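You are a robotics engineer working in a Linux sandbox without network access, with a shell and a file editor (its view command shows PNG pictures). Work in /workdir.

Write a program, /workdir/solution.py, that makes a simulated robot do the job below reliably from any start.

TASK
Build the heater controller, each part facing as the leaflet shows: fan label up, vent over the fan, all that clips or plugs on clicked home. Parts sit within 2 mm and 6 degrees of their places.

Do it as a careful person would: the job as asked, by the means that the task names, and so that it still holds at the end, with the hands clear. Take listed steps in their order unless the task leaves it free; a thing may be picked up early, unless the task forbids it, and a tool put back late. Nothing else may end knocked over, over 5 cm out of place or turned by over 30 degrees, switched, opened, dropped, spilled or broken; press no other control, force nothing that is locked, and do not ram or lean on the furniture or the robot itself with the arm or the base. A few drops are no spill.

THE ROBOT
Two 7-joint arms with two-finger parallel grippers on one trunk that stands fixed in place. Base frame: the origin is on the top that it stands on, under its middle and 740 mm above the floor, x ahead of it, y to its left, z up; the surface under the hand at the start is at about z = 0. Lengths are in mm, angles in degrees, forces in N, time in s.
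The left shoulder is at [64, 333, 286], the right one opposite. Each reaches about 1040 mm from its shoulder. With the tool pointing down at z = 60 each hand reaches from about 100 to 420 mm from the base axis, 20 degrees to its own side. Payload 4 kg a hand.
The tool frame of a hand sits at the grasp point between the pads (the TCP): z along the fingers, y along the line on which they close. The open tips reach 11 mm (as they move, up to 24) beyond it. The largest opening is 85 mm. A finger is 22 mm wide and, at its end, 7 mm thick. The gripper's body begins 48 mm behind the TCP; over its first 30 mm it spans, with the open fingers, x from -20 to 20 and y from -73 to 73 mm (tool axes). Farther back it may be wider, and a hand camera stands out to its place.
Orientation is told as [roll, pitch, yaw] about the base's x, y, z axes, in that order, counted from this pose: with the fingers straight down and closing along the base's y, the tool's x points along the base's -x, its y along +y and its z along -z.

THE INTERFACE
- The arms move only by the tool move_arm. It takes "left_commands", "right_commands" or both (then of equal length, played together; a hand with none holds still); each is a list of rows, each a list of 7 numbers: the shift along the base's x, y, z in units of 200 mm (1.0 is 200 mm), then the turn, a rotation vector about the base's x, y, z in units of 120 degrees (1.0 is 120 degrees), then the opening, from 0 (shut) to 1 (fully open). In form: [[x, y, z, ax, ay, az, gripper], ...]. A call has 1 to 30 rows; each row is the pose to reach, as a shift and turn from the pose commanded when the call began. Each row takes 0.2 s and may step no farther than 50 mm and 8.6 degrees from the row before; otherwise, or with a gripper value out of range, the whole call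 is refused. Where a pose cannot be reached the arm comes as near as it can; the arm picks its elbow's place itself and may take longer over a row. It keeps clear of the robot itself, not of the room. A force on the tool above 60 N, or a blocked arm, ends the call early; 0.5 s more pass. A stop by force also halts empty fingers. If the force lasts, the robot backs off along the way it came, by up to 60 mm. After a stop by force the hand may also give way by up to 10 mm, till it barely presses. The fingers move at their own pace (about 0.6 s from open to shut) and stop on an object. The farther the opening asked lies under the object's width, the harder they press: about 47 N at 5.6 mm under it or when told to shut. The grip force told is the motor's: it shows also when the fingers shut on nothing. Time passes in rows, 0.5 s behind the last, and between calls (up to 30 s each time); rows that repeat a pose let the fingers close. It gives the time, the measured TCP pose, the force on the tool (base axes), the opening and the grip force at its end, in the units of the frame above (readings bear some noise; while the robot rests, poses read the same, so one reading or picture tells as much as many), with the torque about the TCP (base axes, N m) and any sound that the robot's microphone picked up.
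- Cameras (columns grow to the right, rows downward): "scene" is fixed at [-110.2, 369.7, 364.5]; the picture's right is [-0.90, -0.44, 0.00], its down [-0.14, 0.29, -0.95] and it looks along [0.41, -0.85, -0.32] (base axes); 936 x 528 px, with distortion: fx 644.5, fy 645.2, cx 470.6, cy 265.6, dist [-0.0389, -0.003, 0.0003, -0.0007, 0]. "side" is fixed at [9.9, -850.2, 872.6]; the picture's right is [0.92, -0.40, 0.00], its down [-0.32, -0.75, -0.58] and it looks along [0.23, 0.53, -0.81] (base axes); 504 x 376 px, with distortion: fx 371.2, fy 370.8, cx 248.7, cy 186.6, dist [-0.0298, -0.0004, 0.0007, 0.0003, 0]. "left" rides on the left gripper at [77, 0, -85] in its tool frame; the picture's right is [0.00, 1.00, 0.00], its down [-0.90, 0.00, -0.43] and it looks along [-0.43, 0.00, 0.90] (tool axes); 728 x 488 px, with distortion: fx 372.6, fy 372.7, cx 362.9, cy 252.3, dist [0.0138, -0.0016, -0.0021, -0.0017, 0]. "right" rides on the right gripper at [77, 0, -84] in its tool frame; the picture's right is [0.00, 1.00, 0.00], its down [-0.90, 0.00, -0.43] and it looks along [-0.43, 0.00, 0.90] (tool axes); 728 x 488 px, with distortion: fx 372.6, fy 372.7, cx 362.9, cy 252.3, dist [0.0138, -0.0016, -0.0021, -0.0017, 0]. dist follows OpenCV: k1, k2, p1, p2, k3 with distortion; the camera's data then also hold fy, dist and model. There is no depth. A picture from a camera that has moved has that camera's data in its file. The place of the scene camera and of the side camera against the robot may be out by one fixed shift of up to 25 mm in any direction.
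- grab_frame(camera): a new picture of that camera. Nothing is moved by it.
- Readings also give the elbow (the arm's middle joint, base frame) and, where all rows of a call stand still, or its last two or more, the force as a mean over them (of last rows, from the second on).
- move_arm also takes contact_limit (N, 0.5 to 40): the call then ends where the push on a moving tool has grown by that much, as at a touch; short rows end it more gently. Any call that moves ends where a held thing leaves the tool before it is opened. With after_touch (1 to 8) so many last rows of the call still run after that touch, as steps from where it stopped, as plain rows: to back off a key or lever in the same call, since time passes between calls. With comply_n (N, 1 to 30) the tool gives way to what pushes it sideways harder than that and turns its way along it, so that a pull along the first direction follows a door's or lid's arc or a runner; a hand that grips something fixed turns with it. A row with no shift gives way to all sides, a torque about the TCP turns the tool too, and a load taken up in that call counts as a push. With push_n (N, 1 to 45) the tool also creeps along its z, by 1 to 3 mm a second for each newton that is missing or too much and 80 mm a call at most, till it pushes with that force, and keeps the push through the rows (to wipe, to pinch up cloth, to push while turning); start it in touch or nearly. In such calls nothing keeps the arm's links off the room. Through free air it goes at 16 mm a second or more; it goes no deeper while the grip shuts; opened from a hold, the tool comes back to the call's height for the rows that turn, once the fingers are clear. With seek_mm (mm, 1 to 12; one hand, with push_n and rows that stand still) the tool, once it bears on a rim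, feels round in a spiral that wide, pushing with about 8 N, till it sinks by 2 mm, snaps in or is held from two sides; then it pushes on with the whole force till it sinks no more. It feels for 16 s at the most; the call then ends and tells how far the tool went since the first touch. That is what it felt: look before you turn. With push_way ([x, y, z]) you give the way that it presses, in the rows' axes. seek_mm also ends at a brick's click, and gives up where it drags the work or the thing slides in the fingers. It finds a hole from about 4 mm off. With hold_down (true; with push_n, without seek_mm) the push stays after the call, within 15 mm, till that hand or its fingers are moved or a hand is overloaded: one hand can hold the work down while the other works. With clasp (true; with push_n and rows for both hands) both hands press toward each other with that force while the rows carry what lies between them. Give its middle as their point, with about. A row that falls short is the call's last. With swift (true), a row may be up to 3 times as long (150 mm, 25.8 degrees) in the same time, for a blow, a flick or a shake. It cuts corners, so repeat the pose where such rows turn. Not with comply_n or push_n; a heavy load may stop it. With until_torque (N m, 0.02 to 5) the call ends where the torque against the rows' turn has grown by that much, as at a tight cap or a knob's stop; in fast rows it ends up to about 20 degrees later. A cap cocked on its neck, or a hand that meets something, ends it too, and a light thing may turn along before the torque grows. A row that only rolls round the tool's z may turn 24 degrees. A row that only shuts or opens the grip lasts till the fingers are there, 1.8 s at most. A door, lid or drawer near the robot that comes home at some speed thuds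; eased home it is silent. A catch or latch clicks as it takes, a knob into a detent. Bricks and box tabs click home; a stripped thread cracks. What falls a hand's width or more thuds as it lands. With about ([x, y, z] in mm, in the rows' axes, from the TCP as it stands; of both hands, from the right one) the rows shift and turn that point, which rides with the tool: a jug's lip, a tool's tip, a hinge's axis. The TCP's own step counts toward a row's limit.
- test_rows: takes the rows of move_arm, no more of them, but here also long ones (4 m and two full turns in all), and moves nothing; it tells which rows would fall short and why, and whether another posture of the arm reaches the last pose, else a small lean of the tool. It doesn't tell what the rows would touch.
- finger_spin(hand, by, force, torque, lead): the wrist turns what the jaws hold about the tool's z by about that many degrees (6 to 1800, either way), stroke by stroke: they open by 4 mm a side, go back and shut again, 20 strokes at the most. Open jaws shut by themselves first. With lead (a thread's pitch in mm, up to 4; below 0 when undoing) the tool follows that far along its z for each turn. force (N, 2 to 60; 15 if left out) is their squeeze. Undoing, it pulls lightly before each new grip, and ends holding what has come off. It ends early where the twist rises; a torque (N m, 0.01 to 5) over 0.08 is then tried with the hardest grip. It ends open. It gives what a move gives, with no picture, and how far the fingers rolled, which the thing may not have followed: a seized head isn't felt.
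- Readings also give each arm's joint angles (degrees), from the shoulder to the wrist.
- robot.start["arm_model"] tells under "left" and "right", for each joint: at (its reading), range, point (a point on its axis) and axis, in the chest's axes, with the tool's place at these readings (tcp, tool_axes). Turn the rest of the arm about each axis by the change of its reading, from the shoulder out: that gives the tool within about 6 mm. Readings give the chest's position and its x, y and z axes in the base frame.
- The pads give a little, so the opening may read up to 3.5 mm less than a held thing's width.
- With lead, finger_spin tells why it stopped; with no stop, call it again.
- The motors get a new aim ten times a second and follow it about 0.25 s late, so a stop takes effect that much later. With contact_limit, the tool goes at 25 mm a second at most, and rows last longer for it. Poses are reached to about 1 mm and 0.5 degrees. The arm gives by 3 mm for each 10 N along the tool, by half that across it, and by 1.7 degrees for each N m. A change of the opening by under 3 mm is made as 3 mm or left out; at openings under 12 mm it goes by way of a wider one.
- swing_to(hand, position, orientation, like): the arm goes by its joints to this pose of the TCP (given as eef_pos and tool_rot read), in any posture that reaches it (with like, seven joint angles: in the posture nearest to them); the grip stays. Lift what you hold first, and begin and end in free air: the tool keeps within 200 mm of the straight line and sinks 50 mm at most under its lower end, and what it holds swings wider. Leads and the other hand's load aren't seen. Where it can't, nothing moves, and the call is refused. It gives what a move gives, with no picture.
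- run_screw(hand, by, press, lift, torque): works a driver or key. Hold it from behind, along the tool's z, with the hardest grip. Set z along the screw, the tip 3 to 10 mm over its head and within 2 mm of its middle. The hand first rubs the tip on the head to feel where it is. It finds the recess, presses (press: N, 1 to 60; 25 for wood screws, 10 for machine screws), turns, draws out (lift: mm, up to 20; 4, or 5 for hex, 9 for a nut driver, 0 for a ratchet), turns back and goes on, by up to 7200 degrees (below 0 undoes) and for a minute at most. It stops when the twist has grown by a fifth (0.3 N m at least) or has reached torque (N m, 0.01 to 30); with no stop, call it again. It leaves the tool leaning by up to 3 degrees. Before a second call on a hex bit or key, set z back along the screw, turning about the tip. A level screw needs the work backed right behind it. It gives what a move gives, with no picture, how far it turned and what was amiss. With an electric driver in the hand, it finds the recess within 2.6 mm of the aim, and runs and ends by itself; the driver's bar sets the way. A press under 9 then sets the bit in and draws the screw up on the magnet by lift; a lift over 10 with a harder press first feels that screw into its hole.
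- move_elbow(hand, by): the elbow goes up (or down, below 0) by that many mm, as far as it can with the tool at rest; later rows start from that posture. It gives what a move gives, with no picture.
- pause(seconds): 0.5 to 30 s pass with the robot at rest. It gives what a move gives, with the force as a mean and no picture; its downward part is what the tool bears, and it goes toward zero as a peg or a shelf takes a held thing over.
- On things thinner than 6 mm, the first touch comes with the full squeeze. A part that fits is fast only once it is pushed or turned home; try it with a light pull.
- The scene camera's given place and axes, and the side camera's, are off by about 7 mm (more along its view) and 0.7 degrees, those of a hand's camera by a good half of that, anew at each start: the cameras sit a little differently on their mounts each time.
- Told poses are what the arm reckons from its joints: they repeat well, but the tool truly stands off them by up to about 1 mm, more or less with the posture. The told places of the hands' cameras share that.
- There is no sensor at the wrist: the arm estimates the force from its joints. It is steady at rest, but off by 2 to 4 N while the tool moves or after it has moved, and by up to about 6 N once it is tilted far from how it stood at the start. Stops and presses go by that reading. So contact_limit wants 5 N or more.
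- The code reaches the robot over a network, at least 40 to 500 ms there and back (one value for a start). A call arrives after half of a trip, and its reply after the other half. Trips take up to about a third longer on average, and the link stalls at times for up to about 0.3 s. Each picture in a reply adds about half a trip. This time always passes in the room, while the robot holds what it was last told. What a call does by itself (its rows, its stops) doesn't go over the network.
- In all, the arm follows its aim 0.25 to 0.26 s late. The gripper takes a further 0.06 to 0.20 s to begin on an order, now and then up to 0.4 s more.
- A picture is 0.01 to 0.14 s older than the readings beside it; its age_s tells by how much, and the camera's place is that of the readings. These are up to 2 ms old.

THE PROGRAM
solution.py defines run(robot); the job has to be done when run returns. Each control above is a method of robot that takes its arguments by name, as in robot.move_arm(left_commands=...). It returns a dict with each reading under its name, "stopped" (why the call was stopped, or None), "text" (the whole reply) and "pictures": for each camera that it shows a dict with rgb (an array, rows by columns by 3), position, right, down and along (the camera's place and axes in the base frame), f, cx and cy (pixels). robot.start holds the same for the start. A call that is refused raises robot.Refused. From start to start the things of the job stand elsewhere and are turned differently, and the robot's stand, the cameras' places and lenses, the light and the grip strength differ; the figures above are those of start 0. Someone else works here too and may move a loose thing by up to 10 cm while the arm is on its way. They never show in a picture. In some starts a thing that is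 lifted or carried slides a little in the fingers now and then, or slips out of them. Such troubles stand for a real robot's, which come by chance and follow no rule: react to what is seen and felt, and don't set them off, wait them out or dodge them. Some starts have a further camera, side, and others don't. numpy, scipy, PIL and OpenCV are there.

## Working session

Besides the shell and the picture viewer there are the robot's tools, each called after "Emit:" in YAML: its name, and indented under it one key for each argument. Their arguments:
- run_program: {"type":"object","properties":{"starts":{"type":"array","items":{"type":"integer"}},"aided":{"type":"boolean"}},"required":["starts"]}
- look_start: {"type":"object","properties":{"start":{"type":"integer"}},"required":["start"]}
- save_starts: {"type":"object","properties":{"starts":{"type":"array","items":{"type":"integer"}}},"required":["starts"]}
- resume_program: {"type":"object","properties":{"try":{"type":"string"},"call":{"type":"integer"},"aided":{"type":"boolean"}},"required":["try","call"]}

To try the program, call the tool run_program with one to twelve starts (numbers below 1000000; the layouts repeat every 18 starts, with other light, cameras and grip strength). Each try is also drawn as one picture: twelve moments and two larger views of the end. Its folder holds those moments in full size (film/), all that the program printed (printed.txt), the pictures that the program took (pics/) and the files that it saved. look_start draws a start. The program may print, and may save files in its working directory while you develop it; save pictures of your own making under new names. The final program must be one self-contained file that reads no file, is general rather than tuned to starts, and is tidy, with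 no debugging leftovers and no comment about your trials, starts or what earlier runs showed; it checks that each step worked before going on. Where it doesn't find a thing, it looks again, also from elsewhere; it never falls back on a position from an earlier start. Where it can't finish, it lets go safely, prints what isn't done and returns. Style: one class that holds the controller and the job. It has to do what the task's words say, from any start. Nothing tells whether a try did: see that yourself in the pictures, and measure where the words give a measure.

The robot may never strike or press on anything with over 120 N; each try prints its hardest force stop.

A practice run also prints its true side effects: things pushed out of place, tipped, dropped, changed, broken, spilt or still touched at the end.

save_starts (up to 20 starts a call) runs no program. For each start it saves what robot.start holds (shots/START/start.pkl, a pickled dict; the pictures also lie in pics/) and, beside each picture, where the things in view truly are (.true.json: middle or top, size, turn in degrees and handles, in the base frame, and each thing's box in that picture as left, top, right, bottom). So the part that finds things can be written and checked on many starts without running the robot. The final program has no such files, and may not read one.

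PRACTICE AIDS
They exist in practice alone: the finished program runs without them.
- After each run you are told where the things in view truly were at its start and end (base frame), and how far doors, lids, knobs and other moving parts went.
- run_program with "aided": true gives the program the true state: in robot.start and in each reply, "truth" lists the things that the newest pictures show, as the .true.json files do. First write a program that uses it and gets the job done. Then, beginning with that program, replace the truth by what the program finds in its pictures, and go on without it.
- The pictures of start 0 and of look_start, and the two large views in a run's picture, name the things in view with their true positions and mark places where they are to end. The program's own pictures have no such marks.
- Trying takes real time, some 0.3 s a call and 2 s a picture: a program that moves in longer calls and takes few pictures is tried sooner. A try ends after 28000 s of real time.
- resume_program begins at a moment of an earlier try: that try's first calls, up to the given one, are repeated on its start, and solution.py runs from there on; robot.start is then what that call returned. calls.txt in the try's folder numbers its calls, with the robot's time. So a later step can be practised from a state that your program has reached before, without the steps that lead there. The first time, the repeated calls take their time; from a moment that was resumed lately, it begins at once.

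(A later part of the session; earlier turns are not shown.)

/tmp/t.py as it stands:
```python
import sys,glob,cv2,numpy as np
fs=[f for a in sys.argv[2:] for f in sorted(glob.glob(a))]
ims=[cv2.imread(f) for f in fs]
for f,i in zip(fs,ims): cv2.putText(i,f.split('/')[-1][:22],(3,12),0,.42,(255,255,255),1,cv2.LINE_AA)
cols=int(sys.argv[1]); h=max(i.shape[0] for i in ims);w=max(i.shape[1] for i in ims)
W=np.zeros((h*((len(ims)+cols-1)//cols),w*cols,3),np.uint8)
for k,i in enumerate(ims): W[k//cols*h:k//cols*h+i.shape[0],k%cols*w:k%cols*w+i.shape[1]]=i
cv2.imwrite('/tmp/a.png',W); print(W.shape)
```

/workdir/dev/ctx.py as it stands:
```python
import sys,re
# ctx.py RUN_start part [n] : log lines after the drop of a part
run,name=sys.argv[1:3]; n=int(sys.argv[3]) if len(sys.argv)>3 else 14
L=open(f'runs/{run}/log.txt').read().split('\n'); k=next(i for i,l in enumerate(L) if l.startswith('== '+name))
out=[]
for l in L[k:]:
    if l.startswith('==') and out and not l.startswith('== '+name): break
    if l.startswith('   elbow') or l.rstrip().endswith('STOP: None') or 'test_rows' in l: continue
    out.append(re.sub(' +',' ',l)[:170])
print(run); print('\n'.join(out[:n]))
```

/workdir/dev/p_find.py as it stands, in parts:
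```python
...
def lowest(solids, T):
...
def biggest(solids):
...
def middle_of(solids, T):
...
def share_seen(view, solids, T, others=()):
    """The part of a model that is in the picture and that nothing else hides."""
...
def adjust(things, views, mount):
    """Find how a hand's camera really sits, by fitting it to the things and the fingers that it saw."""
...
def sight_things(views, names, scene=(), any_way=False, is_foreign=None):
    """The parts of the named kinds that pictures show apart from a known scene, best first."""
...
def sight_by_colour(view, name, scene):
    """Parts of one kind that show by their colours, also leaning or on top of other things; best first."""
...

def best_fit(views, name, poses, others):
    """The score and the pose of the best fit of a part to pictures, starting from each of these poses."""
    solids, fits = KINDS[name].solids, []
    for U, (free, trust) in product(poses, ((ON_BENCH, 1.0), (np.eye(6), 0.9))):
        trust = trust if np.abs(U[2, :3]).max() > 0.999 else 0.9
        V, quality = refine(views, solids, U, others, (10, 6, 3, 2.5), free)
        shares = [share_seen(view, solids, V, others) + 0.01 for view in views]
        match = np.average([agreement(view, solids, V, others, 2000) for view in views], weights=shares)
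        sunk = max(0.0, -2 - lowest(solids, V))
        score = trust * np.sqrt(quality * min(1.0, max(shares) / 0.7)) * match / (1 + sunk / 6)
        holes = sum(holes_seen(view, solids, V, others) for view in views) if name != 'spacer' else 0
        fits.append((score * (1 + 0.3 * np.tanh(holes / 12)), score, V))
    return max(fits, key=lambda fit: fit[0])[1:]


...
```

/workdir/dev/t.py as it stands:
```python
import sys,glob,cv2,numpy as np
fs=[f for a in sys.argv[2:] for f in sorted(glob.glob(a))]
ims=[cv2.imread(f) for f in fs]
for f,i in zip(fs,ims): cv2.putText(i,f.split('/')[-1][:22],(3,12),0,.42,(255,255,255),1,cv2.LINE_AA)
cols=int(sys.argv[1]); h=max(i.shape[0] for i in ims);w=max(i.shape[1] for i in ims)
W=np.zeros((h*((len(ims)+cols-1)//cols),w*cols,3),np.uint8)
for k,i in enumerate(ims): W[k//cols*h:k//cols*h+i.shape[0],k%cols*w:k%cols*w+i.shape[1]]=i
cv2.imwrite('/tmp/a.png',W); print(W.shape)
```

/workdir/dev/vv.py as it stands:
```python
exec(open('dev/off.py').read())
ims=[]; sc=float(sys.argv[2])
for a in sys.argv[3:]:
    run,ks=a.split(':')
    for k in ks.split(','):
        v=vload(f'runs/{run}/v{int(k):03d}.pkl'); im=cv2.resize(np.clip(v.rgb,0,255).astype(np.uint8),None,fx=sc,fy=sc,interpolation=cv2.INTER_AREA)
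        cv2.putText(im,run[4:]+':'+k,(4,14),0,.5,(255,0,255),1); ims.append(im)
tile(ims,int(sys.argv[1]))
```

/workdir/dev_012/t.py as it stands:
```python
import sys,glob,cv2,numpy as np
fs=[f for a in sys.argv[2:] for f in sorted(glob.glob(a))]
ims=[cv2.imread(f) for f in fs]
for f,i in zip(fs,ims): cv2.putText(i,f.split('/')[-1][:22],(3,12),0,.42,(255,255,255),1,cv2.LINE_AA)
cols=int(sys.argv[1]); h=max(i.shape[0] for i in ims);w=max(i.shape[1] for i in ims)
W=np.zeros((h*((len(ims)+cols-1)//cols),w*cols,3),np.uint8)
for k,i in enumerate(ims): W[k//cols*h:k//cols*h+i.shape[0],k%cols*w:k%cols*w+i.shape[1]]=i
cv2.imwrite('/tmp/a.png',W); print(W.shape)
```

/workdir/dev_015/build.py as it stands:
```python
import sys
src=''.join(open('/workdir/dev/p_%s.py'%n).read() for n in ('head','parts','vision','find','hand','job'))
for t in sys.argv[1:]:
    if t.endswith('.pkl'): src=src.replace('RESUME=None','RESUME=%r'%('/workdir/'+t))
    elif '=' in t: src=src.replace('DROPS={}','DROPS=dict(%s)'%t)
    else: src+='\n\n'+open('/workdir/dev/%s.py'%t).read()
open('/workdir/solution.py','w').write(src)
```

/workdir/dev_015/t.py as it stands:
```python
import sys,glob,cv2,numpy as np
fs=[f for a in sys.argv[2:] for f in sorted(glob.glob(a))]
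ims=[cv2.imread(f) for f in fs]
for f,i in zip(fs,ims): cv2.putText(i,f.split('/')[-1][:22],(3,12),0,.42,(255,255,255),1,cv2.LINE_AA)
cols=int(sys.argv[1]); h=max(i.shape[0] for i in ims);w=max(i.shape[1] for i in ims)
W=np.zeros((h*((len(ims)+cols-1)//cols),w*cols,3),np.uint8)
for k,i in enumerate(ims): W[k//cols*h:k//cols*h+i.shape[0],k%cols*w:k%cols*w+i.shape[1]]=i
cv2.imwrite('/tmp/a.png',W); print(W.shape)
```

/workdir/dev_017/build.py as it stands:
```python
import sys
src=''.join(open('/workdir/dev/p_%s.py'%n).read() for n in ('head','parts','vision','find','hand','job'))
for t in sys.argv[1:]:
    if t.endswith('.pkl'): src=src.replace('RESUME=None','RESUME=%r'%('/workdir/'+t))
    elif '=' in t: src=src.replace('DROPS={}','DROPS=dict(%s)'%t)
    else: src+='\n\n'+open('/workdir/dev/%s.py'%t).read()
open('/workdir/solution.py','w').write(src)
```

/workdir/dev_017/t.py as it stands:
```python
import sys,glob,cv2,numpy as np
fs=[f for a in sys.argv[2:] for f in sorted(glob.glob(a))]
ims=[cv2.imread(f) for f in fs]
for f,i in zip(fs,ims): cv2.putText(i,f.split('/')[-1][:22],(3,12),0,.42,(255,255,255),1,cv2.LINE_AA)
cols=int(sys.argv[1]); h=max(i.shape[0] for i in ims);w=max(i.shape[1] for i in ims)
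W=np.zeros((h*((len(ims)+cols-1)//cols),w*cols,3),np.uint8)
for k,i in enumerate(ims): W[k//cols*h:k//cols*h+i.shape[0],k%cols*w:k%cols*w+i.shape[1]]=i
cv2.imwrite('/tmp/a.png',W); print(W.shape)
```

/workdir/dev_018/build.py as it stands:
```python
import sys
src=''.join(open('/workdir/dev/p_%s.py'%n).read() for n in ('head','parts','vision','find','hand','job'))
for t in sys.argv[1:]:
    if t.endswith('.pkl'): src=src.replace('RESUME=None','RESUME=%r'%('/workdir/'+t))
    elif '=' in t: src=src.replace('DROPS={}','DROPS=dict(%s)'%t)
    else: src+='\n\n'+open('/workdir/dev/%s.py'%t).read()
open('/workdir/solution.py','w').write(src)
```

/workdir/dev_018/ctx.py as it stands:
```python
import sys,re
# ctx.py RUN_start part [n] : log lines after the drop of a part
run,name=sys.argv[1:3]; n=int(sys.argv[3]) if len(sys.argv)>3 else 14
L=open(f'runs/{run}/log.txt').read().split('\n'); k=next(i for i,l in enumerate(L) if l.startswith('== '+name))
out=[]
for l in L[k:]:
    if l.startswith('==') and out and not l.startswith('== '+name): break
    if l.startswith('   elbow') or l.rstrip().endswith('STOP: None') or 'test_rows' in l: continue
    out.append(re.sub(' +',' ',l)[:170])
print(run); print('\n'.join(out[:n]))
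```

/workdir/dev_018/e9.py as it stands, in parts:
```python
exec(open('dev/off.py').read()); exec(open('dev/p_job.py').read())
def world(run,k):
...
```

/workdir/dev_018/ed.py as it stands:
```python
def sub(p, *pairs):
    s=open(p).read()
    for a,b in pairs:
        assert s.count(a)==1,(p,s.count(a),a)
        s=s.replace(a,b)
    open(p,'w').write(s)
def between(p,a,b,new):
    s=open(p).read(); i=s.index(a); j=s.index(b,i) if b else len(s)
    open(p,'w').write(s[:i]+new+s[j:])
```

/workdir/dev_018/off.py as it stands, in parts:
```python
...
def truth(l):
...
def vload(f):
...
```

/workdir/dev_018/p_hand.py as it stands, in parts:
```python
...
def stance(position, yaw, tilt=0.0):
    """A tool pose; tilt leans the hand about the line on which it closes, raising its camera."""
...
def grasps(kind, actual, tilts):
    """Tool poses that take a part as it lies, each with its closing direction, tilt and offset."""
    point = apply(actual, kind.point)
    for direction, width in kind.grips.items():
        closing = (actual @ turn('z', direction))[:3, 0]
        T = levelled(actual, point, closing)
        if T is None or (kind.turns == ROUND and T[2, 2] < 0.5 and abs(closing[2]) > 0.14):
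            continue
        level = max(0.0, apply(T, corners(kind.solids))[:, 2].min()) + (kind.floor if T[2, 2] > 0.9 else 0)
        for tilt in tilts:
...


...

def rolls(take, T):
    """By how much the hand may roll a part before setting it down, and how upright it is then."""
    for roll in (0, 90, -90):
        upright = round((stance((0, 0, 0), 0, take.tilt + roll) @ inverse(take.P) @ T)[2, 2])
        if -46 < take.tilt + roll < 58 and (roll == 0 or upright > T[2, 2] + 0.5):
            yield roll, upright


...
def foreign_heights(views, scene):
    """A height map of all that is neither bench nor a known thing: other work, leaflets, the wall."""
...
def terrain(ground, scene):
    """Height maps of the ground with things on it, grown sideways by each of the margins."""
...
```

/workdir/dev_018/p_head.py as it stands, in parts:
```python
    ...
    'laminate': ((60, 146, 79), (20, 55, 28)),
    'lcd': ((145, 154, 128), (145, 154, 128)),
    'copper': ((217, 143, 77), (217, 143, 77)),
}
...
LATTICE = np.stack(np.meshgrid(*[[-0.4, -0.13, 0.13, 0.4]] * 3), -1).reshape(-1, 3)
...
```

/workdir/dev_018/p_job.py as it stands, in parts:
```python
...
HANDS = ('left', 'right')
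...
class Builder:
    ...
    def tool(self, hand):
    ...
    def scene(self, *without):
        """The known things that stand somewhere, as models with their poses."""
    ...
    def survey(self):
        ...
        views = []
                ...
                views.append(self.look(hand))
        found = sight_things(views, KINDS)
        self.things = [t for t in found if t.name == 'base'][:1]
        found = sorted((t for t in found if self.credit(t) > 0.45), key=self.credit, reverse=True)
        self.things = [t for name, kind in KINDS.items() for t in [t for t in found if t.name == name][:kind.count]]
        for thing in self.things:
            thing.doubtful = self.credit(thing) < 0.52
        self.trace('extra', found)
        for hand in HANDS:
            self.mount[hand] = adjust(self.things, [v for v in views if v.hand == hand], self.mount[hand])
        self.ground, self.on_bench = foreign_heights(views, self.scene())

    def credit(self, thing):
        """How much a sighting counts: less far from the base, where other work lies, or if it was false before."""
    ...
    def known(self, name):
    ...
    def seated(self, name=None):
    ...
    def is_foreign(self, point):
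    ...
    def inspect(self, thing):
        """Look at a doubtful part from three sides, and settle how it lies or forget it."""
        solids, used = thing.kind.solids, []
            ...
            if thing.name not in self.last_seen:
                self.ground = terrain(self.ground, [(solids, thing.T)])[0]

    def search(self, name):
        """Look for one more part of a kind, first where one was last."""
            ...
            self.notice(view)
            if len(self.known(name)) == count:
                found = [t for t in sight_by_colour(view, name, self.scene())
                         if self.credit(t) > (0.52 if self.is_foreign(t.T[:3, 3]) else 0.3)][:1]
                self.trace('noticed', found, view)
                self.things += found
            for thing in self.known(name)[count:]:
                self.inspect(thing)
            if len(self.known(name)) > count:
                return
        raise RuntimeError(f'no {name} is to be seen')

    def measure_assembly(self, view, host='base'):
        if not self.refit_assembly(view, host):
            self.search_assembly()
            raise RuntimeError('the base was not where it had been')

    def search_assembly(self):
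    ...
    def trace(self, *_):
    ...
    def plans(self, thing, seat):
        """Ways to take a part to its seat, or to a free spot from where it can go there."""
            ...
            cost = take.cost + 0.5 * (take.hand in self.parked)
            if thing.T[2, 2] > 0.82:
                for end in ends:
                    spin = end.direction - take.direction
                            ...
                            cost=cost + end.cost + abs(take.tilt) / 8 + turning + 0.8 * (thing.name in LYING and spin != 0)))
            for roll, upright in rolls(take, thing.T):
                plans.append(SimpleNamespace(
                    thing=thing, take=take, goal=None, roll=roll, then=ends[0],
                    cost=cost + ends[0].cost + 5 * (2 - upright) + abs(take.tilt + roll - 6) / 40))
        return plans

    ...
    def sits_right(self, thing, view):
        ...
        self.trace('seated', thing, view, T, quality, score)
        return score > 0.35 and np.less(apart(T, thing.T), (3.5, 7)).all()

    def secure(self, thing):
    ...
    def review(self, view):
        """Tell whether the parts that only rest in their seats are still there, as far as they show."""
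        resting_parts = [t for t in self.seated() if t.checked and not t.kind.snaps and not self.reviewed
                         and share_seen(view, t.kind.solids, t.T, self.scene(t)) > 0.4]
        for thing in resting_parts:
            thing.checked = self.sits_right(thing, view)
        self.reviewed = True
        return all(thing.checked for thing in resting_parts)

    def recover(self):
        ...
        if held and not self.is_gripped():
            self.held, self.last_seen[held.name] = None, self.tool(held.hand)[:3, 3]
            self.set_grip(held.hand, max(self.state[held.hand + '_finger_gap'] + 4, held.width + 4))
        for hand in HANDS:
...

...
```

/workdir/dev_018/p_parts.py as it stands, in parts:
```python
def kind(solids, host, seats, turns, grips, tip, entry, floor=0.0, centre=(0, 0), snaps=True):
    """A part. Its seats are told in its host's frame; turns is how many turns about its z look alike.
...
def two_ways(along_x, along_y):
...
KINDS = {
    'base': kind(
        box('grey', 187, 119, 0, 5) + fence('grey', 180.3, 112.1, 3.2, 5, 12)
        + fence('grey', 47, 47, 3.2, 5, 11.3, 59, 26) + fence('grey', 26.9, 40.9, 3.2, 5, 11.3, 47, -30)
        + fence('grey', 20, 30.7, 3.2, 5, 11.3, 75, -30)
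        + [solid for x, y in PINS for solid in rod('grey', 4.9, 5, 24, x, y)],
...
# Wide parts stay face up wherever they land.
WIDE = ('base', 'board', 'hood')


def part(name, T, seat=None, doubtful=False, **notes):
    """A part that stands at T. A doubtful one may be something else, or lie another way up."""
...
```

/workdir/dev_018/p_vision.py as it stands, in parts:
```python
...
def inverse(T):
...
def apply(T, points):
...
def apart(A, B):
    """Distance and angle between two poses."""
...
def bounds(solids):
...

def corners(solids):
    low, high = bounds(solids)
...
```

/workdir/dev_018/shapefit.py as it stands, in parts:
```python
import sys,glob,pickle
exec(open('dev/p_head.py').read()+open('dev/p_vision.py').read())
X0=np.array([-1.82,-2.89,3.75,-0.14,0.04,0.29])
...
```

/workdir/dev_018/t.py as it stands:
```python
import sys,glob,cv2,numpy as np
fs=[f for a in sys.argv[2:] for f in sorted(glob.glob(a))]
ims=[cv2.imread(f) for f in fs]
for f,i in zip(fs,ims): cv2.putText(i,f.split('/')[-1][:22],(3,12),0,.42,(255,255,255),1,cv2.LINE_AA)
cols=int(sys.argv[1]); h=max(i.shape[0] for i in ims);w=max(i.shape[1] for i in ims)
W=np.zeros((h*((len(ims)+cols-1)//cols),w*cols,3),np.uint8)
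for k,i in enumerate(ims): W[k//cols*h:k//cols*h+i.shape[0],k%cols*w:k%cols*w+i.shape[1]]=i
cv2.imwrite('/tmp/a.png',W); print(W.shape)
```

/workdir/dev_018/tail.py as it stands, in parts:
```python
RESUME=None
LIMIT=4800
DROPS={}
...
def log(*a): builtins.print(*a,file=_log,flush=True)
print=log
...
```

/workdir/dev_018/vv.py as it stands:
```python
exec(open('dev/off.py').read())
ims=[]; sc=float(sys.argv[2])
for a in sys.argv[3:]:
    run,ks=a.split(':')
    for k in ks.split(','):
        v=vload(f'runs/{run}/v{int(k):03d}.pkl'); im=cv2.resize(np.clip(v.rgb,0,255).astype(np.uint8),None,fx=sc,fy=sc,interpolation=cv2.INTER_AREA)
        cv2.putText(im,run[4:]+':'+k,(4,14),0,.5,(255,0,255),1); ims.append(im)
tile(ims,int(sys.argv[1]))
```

```bash
cd /workdir && python3 dev/ctx.py 018_start28 spacer 70 | cut -c1-220
```

```text
018_start28
== spacer #26 t=32.6 real=120
 PLAN #31 spacer right dir=195 tilt=-12 cost=3.3 direct spin -105 [ 229. -475. 28.] -> [ 300. -407. 33.]
 v9 refit spacer s=0.73 d [0.18 0.12 0. ] 0.0 z 0.05
 v10 held spacer slide=-1.0 q=0.60 gap 12.1
 v10 refit assembly s=0.79 d [-0.29 -0.38 0.48] -0.03 z 0.48
 push [-0.62 -0. ] 18.9:0 16.7:2 14.9:1 6.3:2 -0.8:1 -1.0:7 -1.0:14 | left [-0.52 0.1 -1.03] [ 2. -2. 2.]
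 v11 refit assembly s=0.80 d [-0.34 0.01 0. ] -0.32 z 0.48
 v11 seated spacer q=0.81 a=0.86 [ 0.48 -0.39 0. ] 0.0
== spacer #64 t=106.9 real=183
 PLAN #68 spacer left dir=180 tilt=18 cost=4.1 direct spin -90 [ 181. -251. 28.] -> [ 341. -396. 34.]
 v12 refit spacer s=0.76 d [-0.22 0.1 0. ] 0.0 z 0.05
 v13 held spacer slide=0.1 q=0.75 gap 12.1
 v13 refit assembly s=0.73 d [0.11 0.61 0.15] -0.03 z 0.63
 push [ 0.02 -0.15] 18.6:2 16.7:1 14.7:2 6.5:1 -0.6:2 -0.6:4 -0.6:8(0,5) -0.6:10(-0,6) | left [-0.08 -0.25 -0.59] [2. 3. 2.]
 v14 refit assembly s=0.73 d [-0.11 -0.31 -0.47] 0.14 z 0.17
 v14 seated spacer q=0.90 a=0.79 [-0. -0.02 0. ] 0.0
== spacer #101 t=159.2 real=233
 #102 t=162.4 {} [339.5, -394.4, 249.6] F [4.5, -2.2, 0.1] gap 17.7 STOP: None ('SHORT', [65.5, 68.7, -10.6, 2.1, 2.6, 92.6, 24.5])
 UNTWIST left [62.4, 67.6, -11.9, 37.2, 3.6, 59.6, 25.6] [58.1, 16.2, -2.5, 79.4, 0.8, 84.4, -0.6]
 UNTWIST right [-66.7, 26.3, 34.8, 91.2, -15.9, 67.4, -45.2] [-89.0, 16.0, 1.7, 79.4, -0.5, 84.5, 0.7]
 v17 INSPECT spacer 0.44 views 3 [ 114. -115. 6.] up [1. 0. 0.] was [0. 0. 1.]
 v20 INSPECT spacer 0.50 views 3 [ 109. -115. 0.] up [0. 0. 1.] was [0. 0. 1.]
 TROUBLE there is no way to take it there
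 UNTWIST left [96.9, 32.5, 25.4, 101.5, -17.6, 49.9, -63.3] [60.3, 16.2, 0.8, 79.4, -0.2, 84.5, 0.6]
 UNTWIST right [-79.1, 24.5, 16.4, 90.5, -7.4, 66.0, -50.0] [-89.1, 16.1, 1.4, 79.4, -0.4, 84.5, 0.5]
 v23 INSPECT spacer 0.39 views 3 [ 114. -114. 6.] up [ 1. -0. 0.] was [1. 0. 0.]
 v26 INSPECT spacer 0.70 views 3 [ 108. -115. 0.] up [0. 0. 1.] was [0. 0. 1.]
 TROUBLE there is no way to take it there
 v27 NOTICED spacer 0.77 [ 142. -102. 0.] up [0. 0. 1.]
 v30 INSPECT spacer 0.74 views 3 [ 142. -103. 0.] up [0. 0. 1.] was [0. 0. 1.]
 PLAN #210 spacer left dir=15 tilt=0 cost=0.5 direct spin 90 [ 142. -103. 28.] -> [ 302. -312. 33.]
 v31 refit spacer s=0.78 d [ 0. -0.06 0. ] 0.0 z 0.05
 v32 held spacer slide=-0.0 q=0.60 gap 12.1
 v32 refit assembly s=0.76 d [-0.17 0.06 0.28] 0.02 z 0.45
 push [ 0.19 -0.29] 19.0:1 16.5:1 14.6:1 6.2:2 0.0:0 -0.8:3 -0.9:7 -0.9:10(-0,4) | left [ 0.19 -0.69 -0.8 ] [1. 1. 3.]
 v33 refit assembly s=0.75 d [ 0.27 -0.45 -0.1 ] -0.0 z 0.35
 v33 seated spacer q=0.82 a=0.82 [ 0.25 -0.56 0. ] 0.0
== spacer #238 t=372.4 real=427
 PLAN #239 spacer left dir=165 tilt=0 cost=1.2 direct spin -75 [ 108. -115. 28.] -> [ 344. -314. 33.]
 v34 refit spacer s=0.79 d [-0.09 -0.11 0. ] 0.0 z 0.05
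 v35 held spacer slide=-0.2 q=0.61 gap 12.1
 v35 refit assembly s=0.79 d [ 0.01 -0.04 -0.01] 0.03 z 0.33
 push [0.32 0.05] 18.2:1 16.0:2 13.8:2 5.9:1 -0.6:3 -0.6:5 -0.6:7(-1,4) -0.6:11(-1,6) | left [ 0.32 0.05 -0.59] [0. 3. 3.]
 v36 refit assembly s=0.78 d [0.34 0.49 0.01] 0.01 z 0.35
 v36 seated spacer q=0.90 a=0.85 [ 0.2 -0.2 0. ] 0.0
```

```bash
cd /workdir && head -5 runs/018_start28/log.txt | cut -c1-400; python3 - <<'EOF'
exec(open('dev/off.py').read())
v=vload('runs/018_start28/v009.pkl')
for t in v.things: print(t.name,t.T[:3,3].round())
print([ (t['name'],t['centre']) for t in truth(28) if 'spacer' in t['name']])
EOF
python3 dev/vv.py 4 0.6 018_start28:1,2,3,4,5,6,7,8
```

```text
  runners-up 
survey bas0.88 spa0.73 spa0.69 spa0.68 spa0.67 boa0.65 cli0.85 cli0.84 cli0.83 cli0.80 rel0.81 rel0.81 rad0.66 plu0.76 fan0.83 sen0.85 pow0.81 hoo0.73 dis0.80 kno0.89 kno0.89
{'left': array([ 0.85, -3.76,  1.65,  0.09, -0.51,  0.08]), 'right': array([ 1.28,  1.21,  0.46, -0.07,  0.26,  0.11])}
== spacer #26 t=32.6 real=120
   elbow left t=67.9 [-36.5, 22.3, 25.4, 87.9, -10.0, 72.0, -92.2]
base [ 323. -330.   -0.]
spacer [ 108. -114.    0.]
spacer [ 228. -470.    0.]
spacer [ 109. -114.    0.]
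spacer [ 181. -258.    0.]
board [ 407. -134.   13.]
clip [ 160. -214.    0.]
clip [395.   9.   0.]
clip [288. -74.   0.]
clip [ 167. -423.    0.]
relay [494. -46.   8.]
relay [ 217. -313.    8.]
radio [ 44. -76.   0.]
plug [ 446. -252.    6.]
fan [ 107. -432.   -0.]
sensor [ 381. -520.    0.]
power [ 172. -579.    0.]
hood [ 388. -703.    0.]
display [ 292. -502.    0.]
knob [ 164. -475.    0.]
knob [ 431. -322.    0.]
[('board spacer', [228.0, -470.0, 5.0]), ('board spacer', [181.0, -258.0, 5.0]), ('board spacer', [109.0, -115.0, 5.0]), ('board spacer', [142.0, -103.0, 5.0])]
```

View /tmp/a.png

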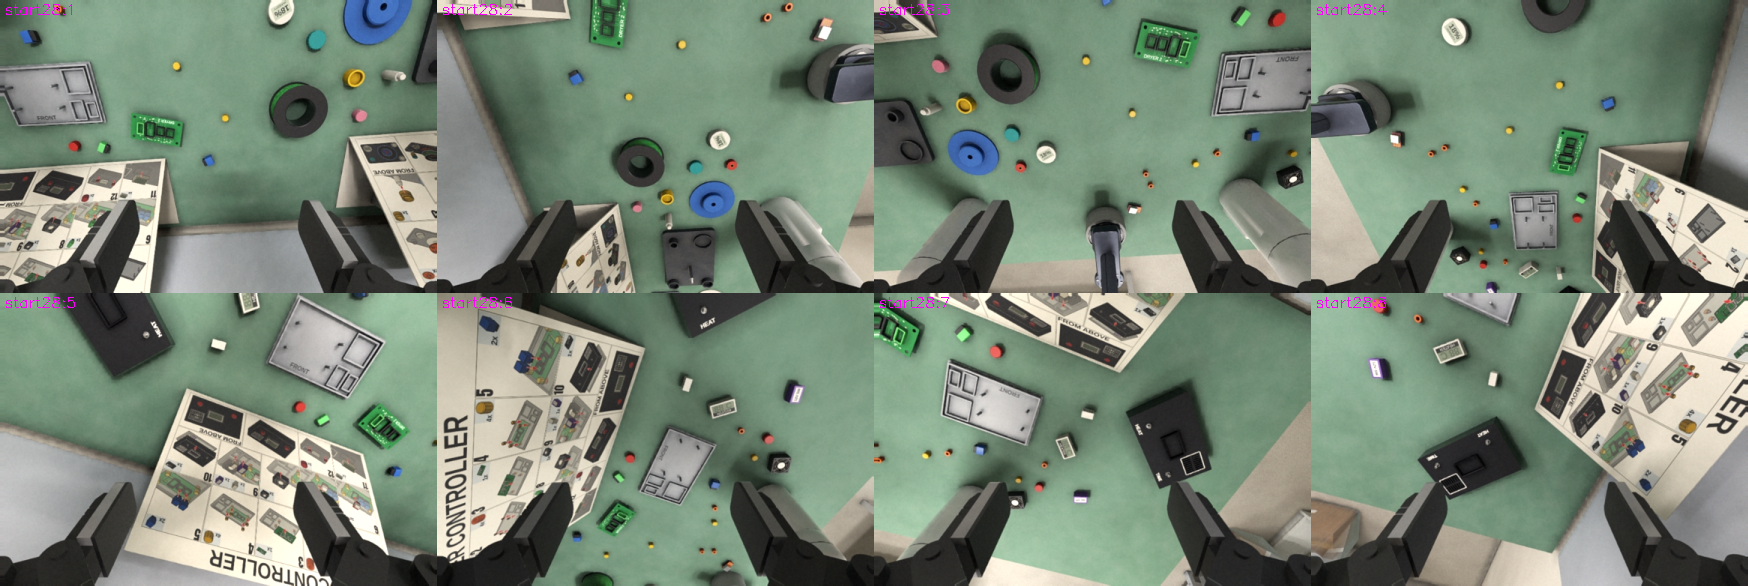

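```bash
cd /workdir && python3 dev/t.py 6 runs/018_start35/o26[5-7]_insp.png runs/018_start35/o27[7-9]_insp.png
```

```text
(420, 2520, 3)
```

View /tmp/a.png

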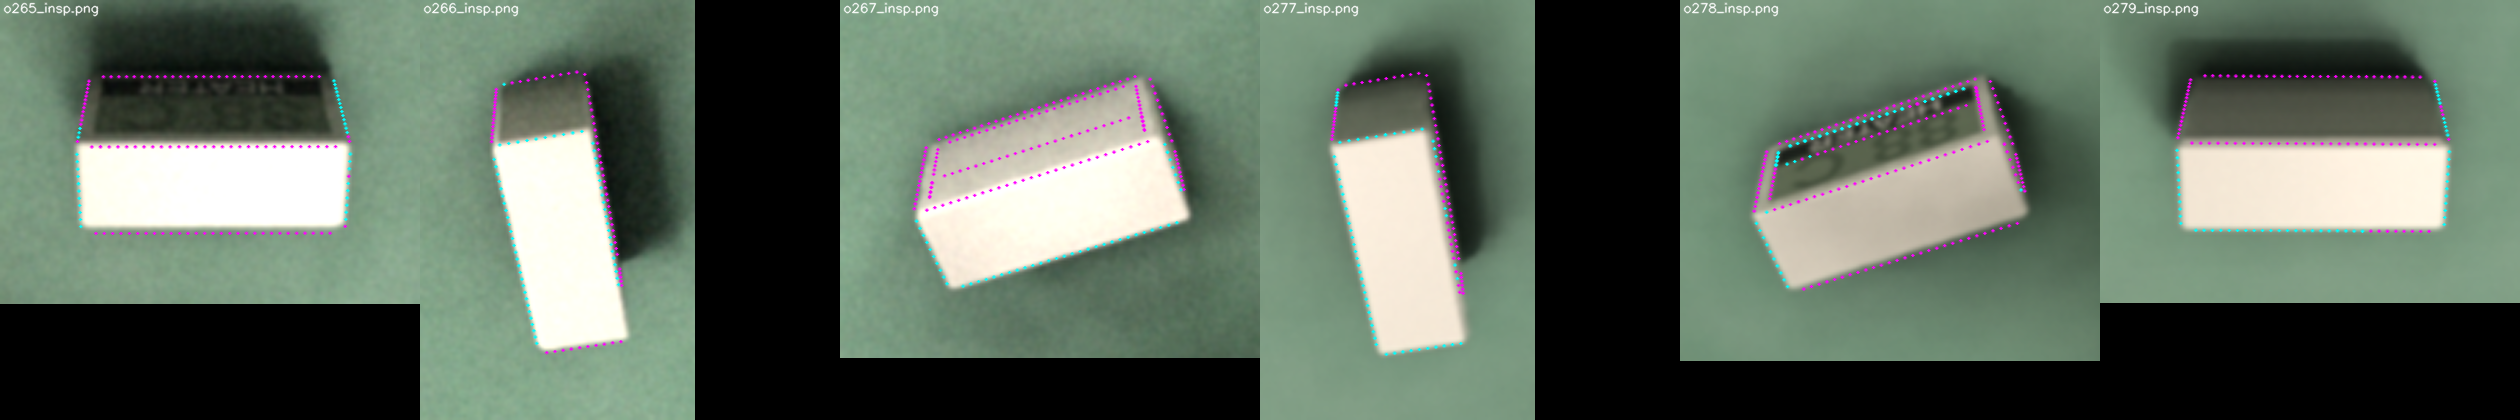

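```bash
cd /workdir && cat > /tmp/p.py <<'EOF'
exec(open('dev/ed.py').read())
sub('dev/p_head.py',
 ("'lcd': ((145, 154, 128), (145, 154, 128))","'lcd': ((145, 154, 128), (58, 64, 48))"),
 ("'copper': ((217, 143, 77), (217, 143, 77))","'copper': ((217, 143, 77), (84, 52, 24))"))
sub('dev/p_find.py',
 ("def best_fit(views,", '''def overlap(solids, T, others):
    """The share of a model's body that is inside other things."""
    body = biggest(solids)
    points = apply(T, body[:3] + 2 * body[3:6] * LATTICE)
    return np.any([(np.abs(apply(inverse(U), points)[:, None] - other[:, :3]) < other[:, 3:6]).all(2).any(1)
                   for other, U in others], axis=0).mean()


def best_fit(views,'''),
 ("sunk = max(0.0, -2 - lowest(solids, V))","sunk = max(0.0, -2 - lowest(solids, V)) + max(0.0, 60 * overlap(solids, V, others) - 18)"))
sub('dev/p_hand.py',
 ('''    point = apply(actual, kind.point)
    for direction, width in kind.grips.items():
''','''    point, grips = apply(actual, kind.point), kind.grips
    if kind.turns == 1 and actual[2, 2] < 0.5:
        point, grips = middle_of(kind.solids, actual), two_ways(*size_of(kind.solids)[:2])
    for direction, width in grips.items():
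'''),
 ('''def rolls(take, T):
    """By how much the hand may roll a part before setting it down, and how upright it is then."""
    for roll in (0, 90, -90):
        upright = round((stance((0, 0, 0), 0, take.tilt + roll) @ inverse(take.P) @ T)[2, 2])
        if -46 < take.tilt + roll < 58 and (roll == 0 or upright > T[2, 2] + 0.5):
            yield roll, upright
''','''def rolls(take, T):
    """By how much the hand may roll a part before setting it down, and which of the part's axes is up then."""
    for roll in (0, 90, -90):
        up = (stance((0, 0, 0), 0, take.tilt + roll) @ inverse(take.P) @ T)[2, :3].round()
        if -46 < take.tilt + roll < 58 and (roll == 0 or up[2] > T[2, 2] + 0.5):
            yield roll, up
'''))
sub('dev/p_vision.py',("def corners(solids):",'''def size_of(solids):
    return np.ptp(bounds(solids), axis=0)


def corners(solids):'''))
sub('dev/p_job.py',
 ('''            for roll, upright in rolls(take, thing.T):
                plans.append(SimpleNamespace(
                    thing=thing, take=take, goal=None, roll=roll, then=ends[0],
                    cost=cost + ends[0].cost + 5 * (2 - upright) + abs(take.tilt + roll - 6) / 40))
''','''            for roll, up in rolls(take, thing.T):
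                wobble = bool(roll) * np.abs(up[:2]) @ size_of(kind.solids)[:2] / 10
                plans.append(SimpleNamespace(
                    thing=thing, take=take, goal=None, roll=roll, then=ends[0],
                    cost=cost + ends[0].cost + 5 * (2 - up[2]) + wobble + abs(take.tilt + roll - 6) / 40))
'''),
 ('''        found = sight_things(views, KINDS)
        self.things = [t for t in found if t.name == 'base'][:1]
        found = sorted((t for t in found if self.credit(t) > 0.45), key=self.credit, reverse=True)
        self.things = [t for name, kind in KINDS.items() for t in [t for t in found if t.name == name][:kind.count]]
        for thing in self.things:
            thing.doubtful = self.credit(thing) < 0.52
        self.trace('extra', found)
        for hand in HANDS:
            self.mount[hand] = adjust(self.things, [v for v in views if v.hand == hand], self.mount[hand])
        self.ground, self.on_bench = foreign_heights(views, self.scene())
''','''        # Close neighbours are told apart only once the cameras are known, so this is done twice.
        for _ in range(2):
            self.take_stock(sight_things(views, KINDS))
            for hand in HANDS:
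                self.mount[hand] = adjust(self.things, [v for v in views if v.hand == hand], self.mount[hand])
        self.ground, self.on_bench = foreign_heights(views, self.scene())

    def take_stock(self, found):
        """Keep the likeliest things of each kind, as many as the job needs."""
        self.things = [t for t in found if t.name == 'base'][:1]
        found = sorted((t for t in found if self.credit(t) > 0.45), key=self.credit, reverse=True)
        self.things = [t for name, kind in KINDS.items() for t in [t for t in found if t.name == name][:kind.count]]
        for thing in self.things:
            thing.doubtful = self.credit(thing) < 0.52
        self.trace('extra', found)
'''),
 ('''            if len(self.known(name)) == count:
                found = [t for t in sight_by_colour(view, name, self.scene())
                         if self.credit(t) > (0.52 if self.is_foreign(t.T[:3, 3]) else 0.3)][:1]
                self.trace('noticed', found, view)
                self.things += found
            for thing in self.known(name)[count:]:
                self.inspect(thing)
            if len(self.known(name)) > count:
                return
''','''            for thing in self.known(name)[count:]:
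                self.inspect(thing)
            if len(self.known(name)) > count:
                return
            for thing in sight_by_colour(view, name, self.scene())[:3]:
                if self.credit(thing) > (0.52 if self.is_foreign(thing.T[:3, 3]) else 0.3):
                    self.trace('noticed', [thing], view)
                    self.things.append(thing)
                    if self.inspect(thing):
                        return
'''),
 ('''        """Look at a doubtful part from three sides, and settle how it lies or forget it."""''','''        """Look at a doubtful part from three sides, and settle how it lies or forget it; tells whether it is there."""'''),
 ('''                self.ground = terrain(self.ground, [(solids, thing.T)])[0]
''','''                self.ground = terrain(self.ground, [(solids, thing.T)])[0]
        return score > 0.42
'''))
import re
for f in ('find','hand','job'):
    s=open(f'dev/p_{f}.py').read()
    s=re.sub(r'np\.ptp\(bounds\(([\w.\[\]]+)\), axis=0\)',r'size_of(\1)',s); open(f'dev/p_{f}.py','w').write(s)
EOF
python3 /tmp/p.py && grep -n "np.ptp" dev/p_*.py | cut -c1-140; cat dev/dry.py | head -70
```

```text
dev/p_find.py:16:    rim = 2 + 0.1 * np.ptp(outline, axis=0).min()
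dev/p_hand.py:279:    back = min((turn('z', a)[:3, 0] for a in range(-88, 90)), key=lambda u: np.ptp(top @ u))
dev/p_vision.py:161:    return np.ptp(bounds(solids), axis=0)
import sys,pickle,time,os
exec(''.join(open('dev/p_%s.py'%n).read() for n in ('head','parts','vision','find','hand','job')))
np.set_printoptions(suppress=True,precision=1)
class Fake:
    class Refused(Exception): pass
    def __init__(s,st): s.start=dict(st); s.st=dict(s.start); s.rows=0
    def test_rows(s,**k): return {}
    def move_arm(s,**k):
        h='left' if 'left_commands' in k else 'right'; rows=np.array(k[h+'_commands']); s.rows+=len(rows)+3
        R=Rotation.from_rotvec(np.r_[[[0,0,0]],rows[:,3:6]]*120,degrees=True)
        assert np.degrees((R[1:]*R[:-1].inv()).magnitude()).max()<8.6 and np.linalg.norm(np.diff(np.r_[[[0,0,0]],rows[:,:3]],axis=0),axis=1).max()<.25
        st=dict(s.st); st[h+'_eef_pos']=np.array(st[h+'_eef_pos'])+rows[-1,:3]*200
        st[h+'_tool_rot']=(R[-1]*Rotation.from_euler('xyz',st[h+'_tool_rot'],degrees=True)).as_euler('xyz',degrees=True); st[h+'_finger_gap']=rows[-1,6]*85; st['stopped']=None
        s.st=st; return st
class Dry(Builder):
    def survey(s):
        s.ground,free,th=pickle.load(open(f'/tmp/world{s.n}.pkl','rb')); s.on_bench=free
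        for h in HANDS: T=s.tool(h); s.follow(h,line(T,stance(T[:3,3],heading(wrist_of(h,T)[0])+300)))
        s.things=[part(n,T) for n,T in th]
    def look(s,h): return None
    def refit(s,*a): return True
    def refit_assembly(s,*a): return True
    def notice(s,*a): return False
    def is_gripped(s): return True
    def secure(s,t):
        if t.kind.snaps and os.environ.get('PRESS'):
            s.set_grip(t.hand,0); u=[]
            for _ in range(2):
                g=s.reach_top(t,u); print('P'+('NONE' if g is None else '%d'%round(tilt_of(g))),end=' ')
                if g is not None: s.glide(t.hand,shift(z=35)@g)
        t.checked=True
    def review(s,v): return True
    def is_twisted(s,h): return False
    def make_room(s,n): raise RuntimeError('no way')
    def raise_elbow(s,*a): pass
    def check_hold(s,*a): pass
    def push(s,hand,goal,*a): s.glide(hand,goal); return 0,True,False
    def park(s,h):
        was=h in s.parked; super().park(h)
        if not was: print(f'[{h[0]}{heading(s.tool(h)[:3,3]-SHOULDERS[h]):.0f}]',end=' ')
    def trace(s,w,*a):
        if w=='TROUBLE': raise KeyError(a[0])
        if w=='plan':
            p=a[0]; print(f"{p.thing.name[:3]}:{p.take.hand[0]}{p.take.tilt or ''}{'' if p.direct else '>%d'%p.roll}({p.cost:.0f})",end=' ')
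import os
if os.environ.get('DBG'):
    def choose(s,plans):
        plans=sorted(plans,key=lambda p:p.cost); r=Builder.choose(s,plans)
        if r and r.thing.name==os.environ['DBG']:
            print('\n  at',r.thing.T[:3,3].round(),'axis',round(heading(r.thing.T[:3,2])),'up',r.thing.T[2,:3].round(),'rank',[p is r for p in plans].index(True),'flips',[(p.take.hand[0],p.take.direction,p.take.tilt,round(p.cost,1),len(getattr(p,'spots',[0]*99))) for p in plans if getattr(p,'roll',0)][:6],'->',(r.goal@r.held.T)[:3,3].round(),round(heading((r.goal@r.held.T)[:3,2])),end=' ')
        return r
    Dry.choose=choose
for n in map(int,sys.argv[1:]):
    t=time.time(); b=Dry(Fake(pickle.load(open(f'shots/{n}/start.pkl','rb')))); b.n=n; print(n,end=': ')
    try: b.build()
    except KeyError as e:
        print('FAIL',e); things,seat=b.last; th=things[0]
        ends=b.options(th.kind,b.seat_pose(th,seat),SEAT_TILTS,b.maps(th)); print('  seat',b.seat_pose(th,seat)[:3,3],[(o.hand[0],o.direction,o.tilt,round(o.cost,1)) for o in ends[:6]])
        for th in things: print('  ',th.T[:3,3],round(heading(th.T[:3,2])),[(o.hand[0],o.direction,o.tilt,round(o.cost,1)) for o in b.options(th.kind,th.T,PICK_TILTS,b.maps(th)) if th.T[2,2]>.9 or abs(o.tilt)>35][:8])
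    print(' sim',round(b.robot.rows*.2),'real',round(time.time()-t))
```

```bash
cd /workdir && python3 - <<'EOF'
import re,glob,numpy as np,collections
D=collections.defaultdict(list)
for f in sorted(glob.glob('runs/01[5-8]*/log.txt')):
    cur=None
    for l in open(f):
        m=re.match(r'== (\w+)',l)
        if m: cur=m[1]
        m=re.match(r'  v(\d+) seated (\w+) q=([\d.]+) a=([\d.]+) \[(.*?)\] (\S+)',l)
        if m:
            d=np.linalg.norm(np.array(m[5].split(),float)); D[m[2],cur!=m[2]].append((float(m[3]),float(m[4]),d,abs(float(m[6])),f.split('/')[1],m[1]))
for k,v in sorted(D.items()):
    a=np.array([x[:4] for x in v]); print(k,len(v),'q',np.percentile(a[:,0],[0,10,50]).round(2),'a',np.percentile(a[:,1],[0,10,50]).round(2),'d',np.percentile(a[:,2],[50,90,100]).round(1),'ang',np.percentile(a[:,3],[50,90,100]).round(1))
    if k[0] in('fan','sensor','power'):
        for x in v:
            if x[0]<.5 or x[2]>1.6 or x[3]>3: print('     ',np.round(x[:4],2),x[4:])
EOF
```

```text
('board', False) 26 q [0.44 0.57 0.63] a [0.63 0.72 0.81] d [0.2 0.3 0.5] ang [0.2 0.4 0.7]
('board', True) 6 q [0.46 0.48 0.55] a [0.22 0.22 0.52] d [0.5 0.7 0.8] ang [0.2 0.6 0.7]
('clip', False) 104 q [0.6  0.69 0.74] a [0.6  0.81 0.89] d [0.5 0.9 1.2] ang [0. 0. 0.]
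('display', False) 15 q [0.62 0.62 0.86] a [0.76 0.83 0.86] d [0.1 1.7 2.8] ang [0.2 0.4 0.5]
('fan', False) 17 q [0.55 0.59 0.66] a [0.76 0.78 0.83] d [0.4 0.5 0.5] ang [0.2 0.4 0.6]
('fan', True) 15 q [0.43 0.49 0.61] a [0.58 0.63 0.82] d [0.4 0.6 0.7] ang [0.3 0.6 0.8]
      [0.43 0.69 0.58 0.3 ] ('017_start34', '70')
      [0.47 0.64 0.33 0.1 ] ('018_start32', '89')
('hood', False) 15 q [0.5  0.54 0.62] a [0.89 0.91 0.93] d [0.  0.  0.1] ang [0. 0. 0.]
('knob', False) 30 q [0.53 0.61 0.72] a [0.2  0.78 0.99] d [0.5 0.7 1.1] ang [0. 0. 0.]
('plug', False) 22 q [0.56 0.61 0.74] a [0.83 0.89 0.9 ] d [0.8 1.2 1.4] ang [0.6 1.  1.4]
('power', False) 18 q [0.59 0.67 0.72] a [0.84 0.9  0.94] d [0.4 0.6 0.6] ang [0.2 0.6 0.8]
('power', True) 17 q [0.72 0.81 0.85] a [0.61 0.75 0.91] d [0.4 0.5 0.6] ang [0.2 0.4 0.5]
('radio', False) 21 q [0.74 0.76 0.81] a [0.76 0.78 0.82] d [0.4 0.6 1. ] ang [0.5 1.2 1.6]
('relay', False) 44 q [0.52 0.62 0.83] a [0.46 0.84 0.9 ] d [0.7 1.8 2.2] ang [0.4 1.4 2.6]
('sensor', False) 19 q [0.46 0.65 0.76] a [0.59 0.8  0.96] d [0.3 0.6 0.6] ang [0.5 1.3 1.9]
      [0.46 0.59 0.53 0.4 ] ('018_start35', '216')
('sensor', True) 18 q [0.69 0.72 0.83] a [0.78 0.84 0.92] d [0.3 0.6 0.6] ang [0.2 0.3 0.5]
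('spacer', False) 111 q [0.7  0.74 0.8 ] a [0.62 0.79 0.83] d [0.3 0.6 0.9] ang [0. 0. 0.]
```

```bash
cd /workdir && cat > /tmp/p.py <<'EOF'
exec(open('dev/ed.py').read())
sub('dev/p_hand.py',("if kind.turns == 1 and actual[2, 2] < 0.5:","if kind.turns == 1 and actual[2, 2] < 0.7 and size_of(kind.solids).max() < 70:"))
sub('dev/p_parts.py',("WIDE = ('base', 'board', 'hood')\n","WIDE = ('base', 'board', 'hood')\n# These only rest in their pockets till the hood is on.\nPOCKETED = ('fan', 'sensor', 'power')\n"))
sub('dev/p_job.py',
 ("        return score > 0.35 and np.less(apart(T, thing.T), (3.5, 7)).all()\n",
  "        if thing.name in POCKETED:\n            return min(score, quality) > 0.35 and np.less(apart(T, thing.T), (1.4, 3.5)).all()\n        return score > 0.35 and np.less(apart(T, thing.T), (3.5, 7)).all()\n"),
 ('''        """Tell whether the parts that only rest in their seats are still there, as far as they show."""
        resting_parts = [t for t in self.seated() if t.checked and not t.kind.snaps and not self.reviewed
                         and share_seen(view, t.kind.solids, t.T, self.scene(t)) > 0.4]
        for thing in resting_parts:
            thing.checked = self.sits_right(thing, view)
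        self.reviewed = True
        return all(thing.checked for thing in resting_parts)
''','''        """Tell whether the parts in the pockets still sit right; one that does not show needs a look of its own."""
        pocketed = [t for t in self.seated() if t.name in POCKETED and not self.reviewed]
        for thing in pocketed:
            shown = share_seen(view, thing.kind.solids, thing.T, self.scene(thing)) > 0.4
            thing.checked = shown and self.sits_right(thing, view)
        self.reviewed = True
        return all(thing.checked for thing in pocketed)
'''),
 ('''            self.held, self.last_seen[held.name] = None, self.tool(held.hand)[:3, 3]
''','''            self.held, self.reviewed, self.last_seen[held.name] = None, False, self.tool(held.hand)[:3, 3]
'''),
 ('''            if thing.T[2, 2] > 0.82:
                for end in ends:''','''            if thing.T[2, 2] > 0.82 and not (thing.name == 'hood' and thing.T[2, 3] > 1):
                for end in ends:'''))
EOF
python3 /tmp/p.py && python3 dev/dry.py 0 3 8 2>&1 | cut -c1-900
```

```text
0: [l90] spa:r(1) [r-90] spa:l(1) spa:l18(4) spa:l18(4) [l90] boa:r(1) cli:r(0) [r-90] cli:l(1) [l90] cli:r(1) cli:r-32(6) [r-90] rel:r>0(11) rel:r-39>90(7) rel:r(0) [r-90] rel:l18>0(12) rel:l>0(11) rel:l-39>90(8) [l90] rel:r(2) rad:r(1) plu:r-45>90(8) plu:r(1) fan:r(0) sen:r-18(3) pow:r(1) hoo:r(0) dis:r(0) kno:r-6(1) kno:r-12(2)  sim 525 real 11
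3: [l90] spa:r(1) spa:r(1) [r-90] spa:l-12(3) spa:l-6(2) boa:l-6(2) cli:l(1) cli:l(0) [l90] cli:r(1) cli:r(1) [r-90] rel:l-45>90(8) rel:l(0) rel:l>0(11) rel:l-45>90(8) rel:l(2) rad:l-6(4) [l90] plu:r-39>90(8) plu:r(1) fan:r(0) sen:r(0) [r-90] pow:l-12(5) [l90] hoo:r(1) dis:r(0) kno:r(0) kno:r-6(1)  sim 543 real 14
8: [l90] [r25] spa:l(1) spa:l(1) spa:l(1) [l90] spa:r12(4) boa:r(0) [r25] cli:l(1) cli:l(1) cli:l(1) cli:l(0) rel:l-45>90(7) rel:l(0) rel:l-39>90(8) rel:l6(2) [l90] rad:r(2) plu:r45>-90(8) plu:r>0(6) plu:r(2) fan:r(0) sen:r(0) pow:r(0) hoo:r(1) [r25] dis:l(1) [l90] kno:r(1) kno:r(0)  sim 431 real 14
```

```bash
cd /workdir && sed -i 's/^LIMIT=4800/LIMIT=7500/' dev/tail.py && python3 dev/build.py tail && grep -n "^DROPS" solution.py && python3 -c "import ast;ast.parse(open('solution.py').read())" && cp -r dev dev_019
```

```text
1945:DROPS={}
```

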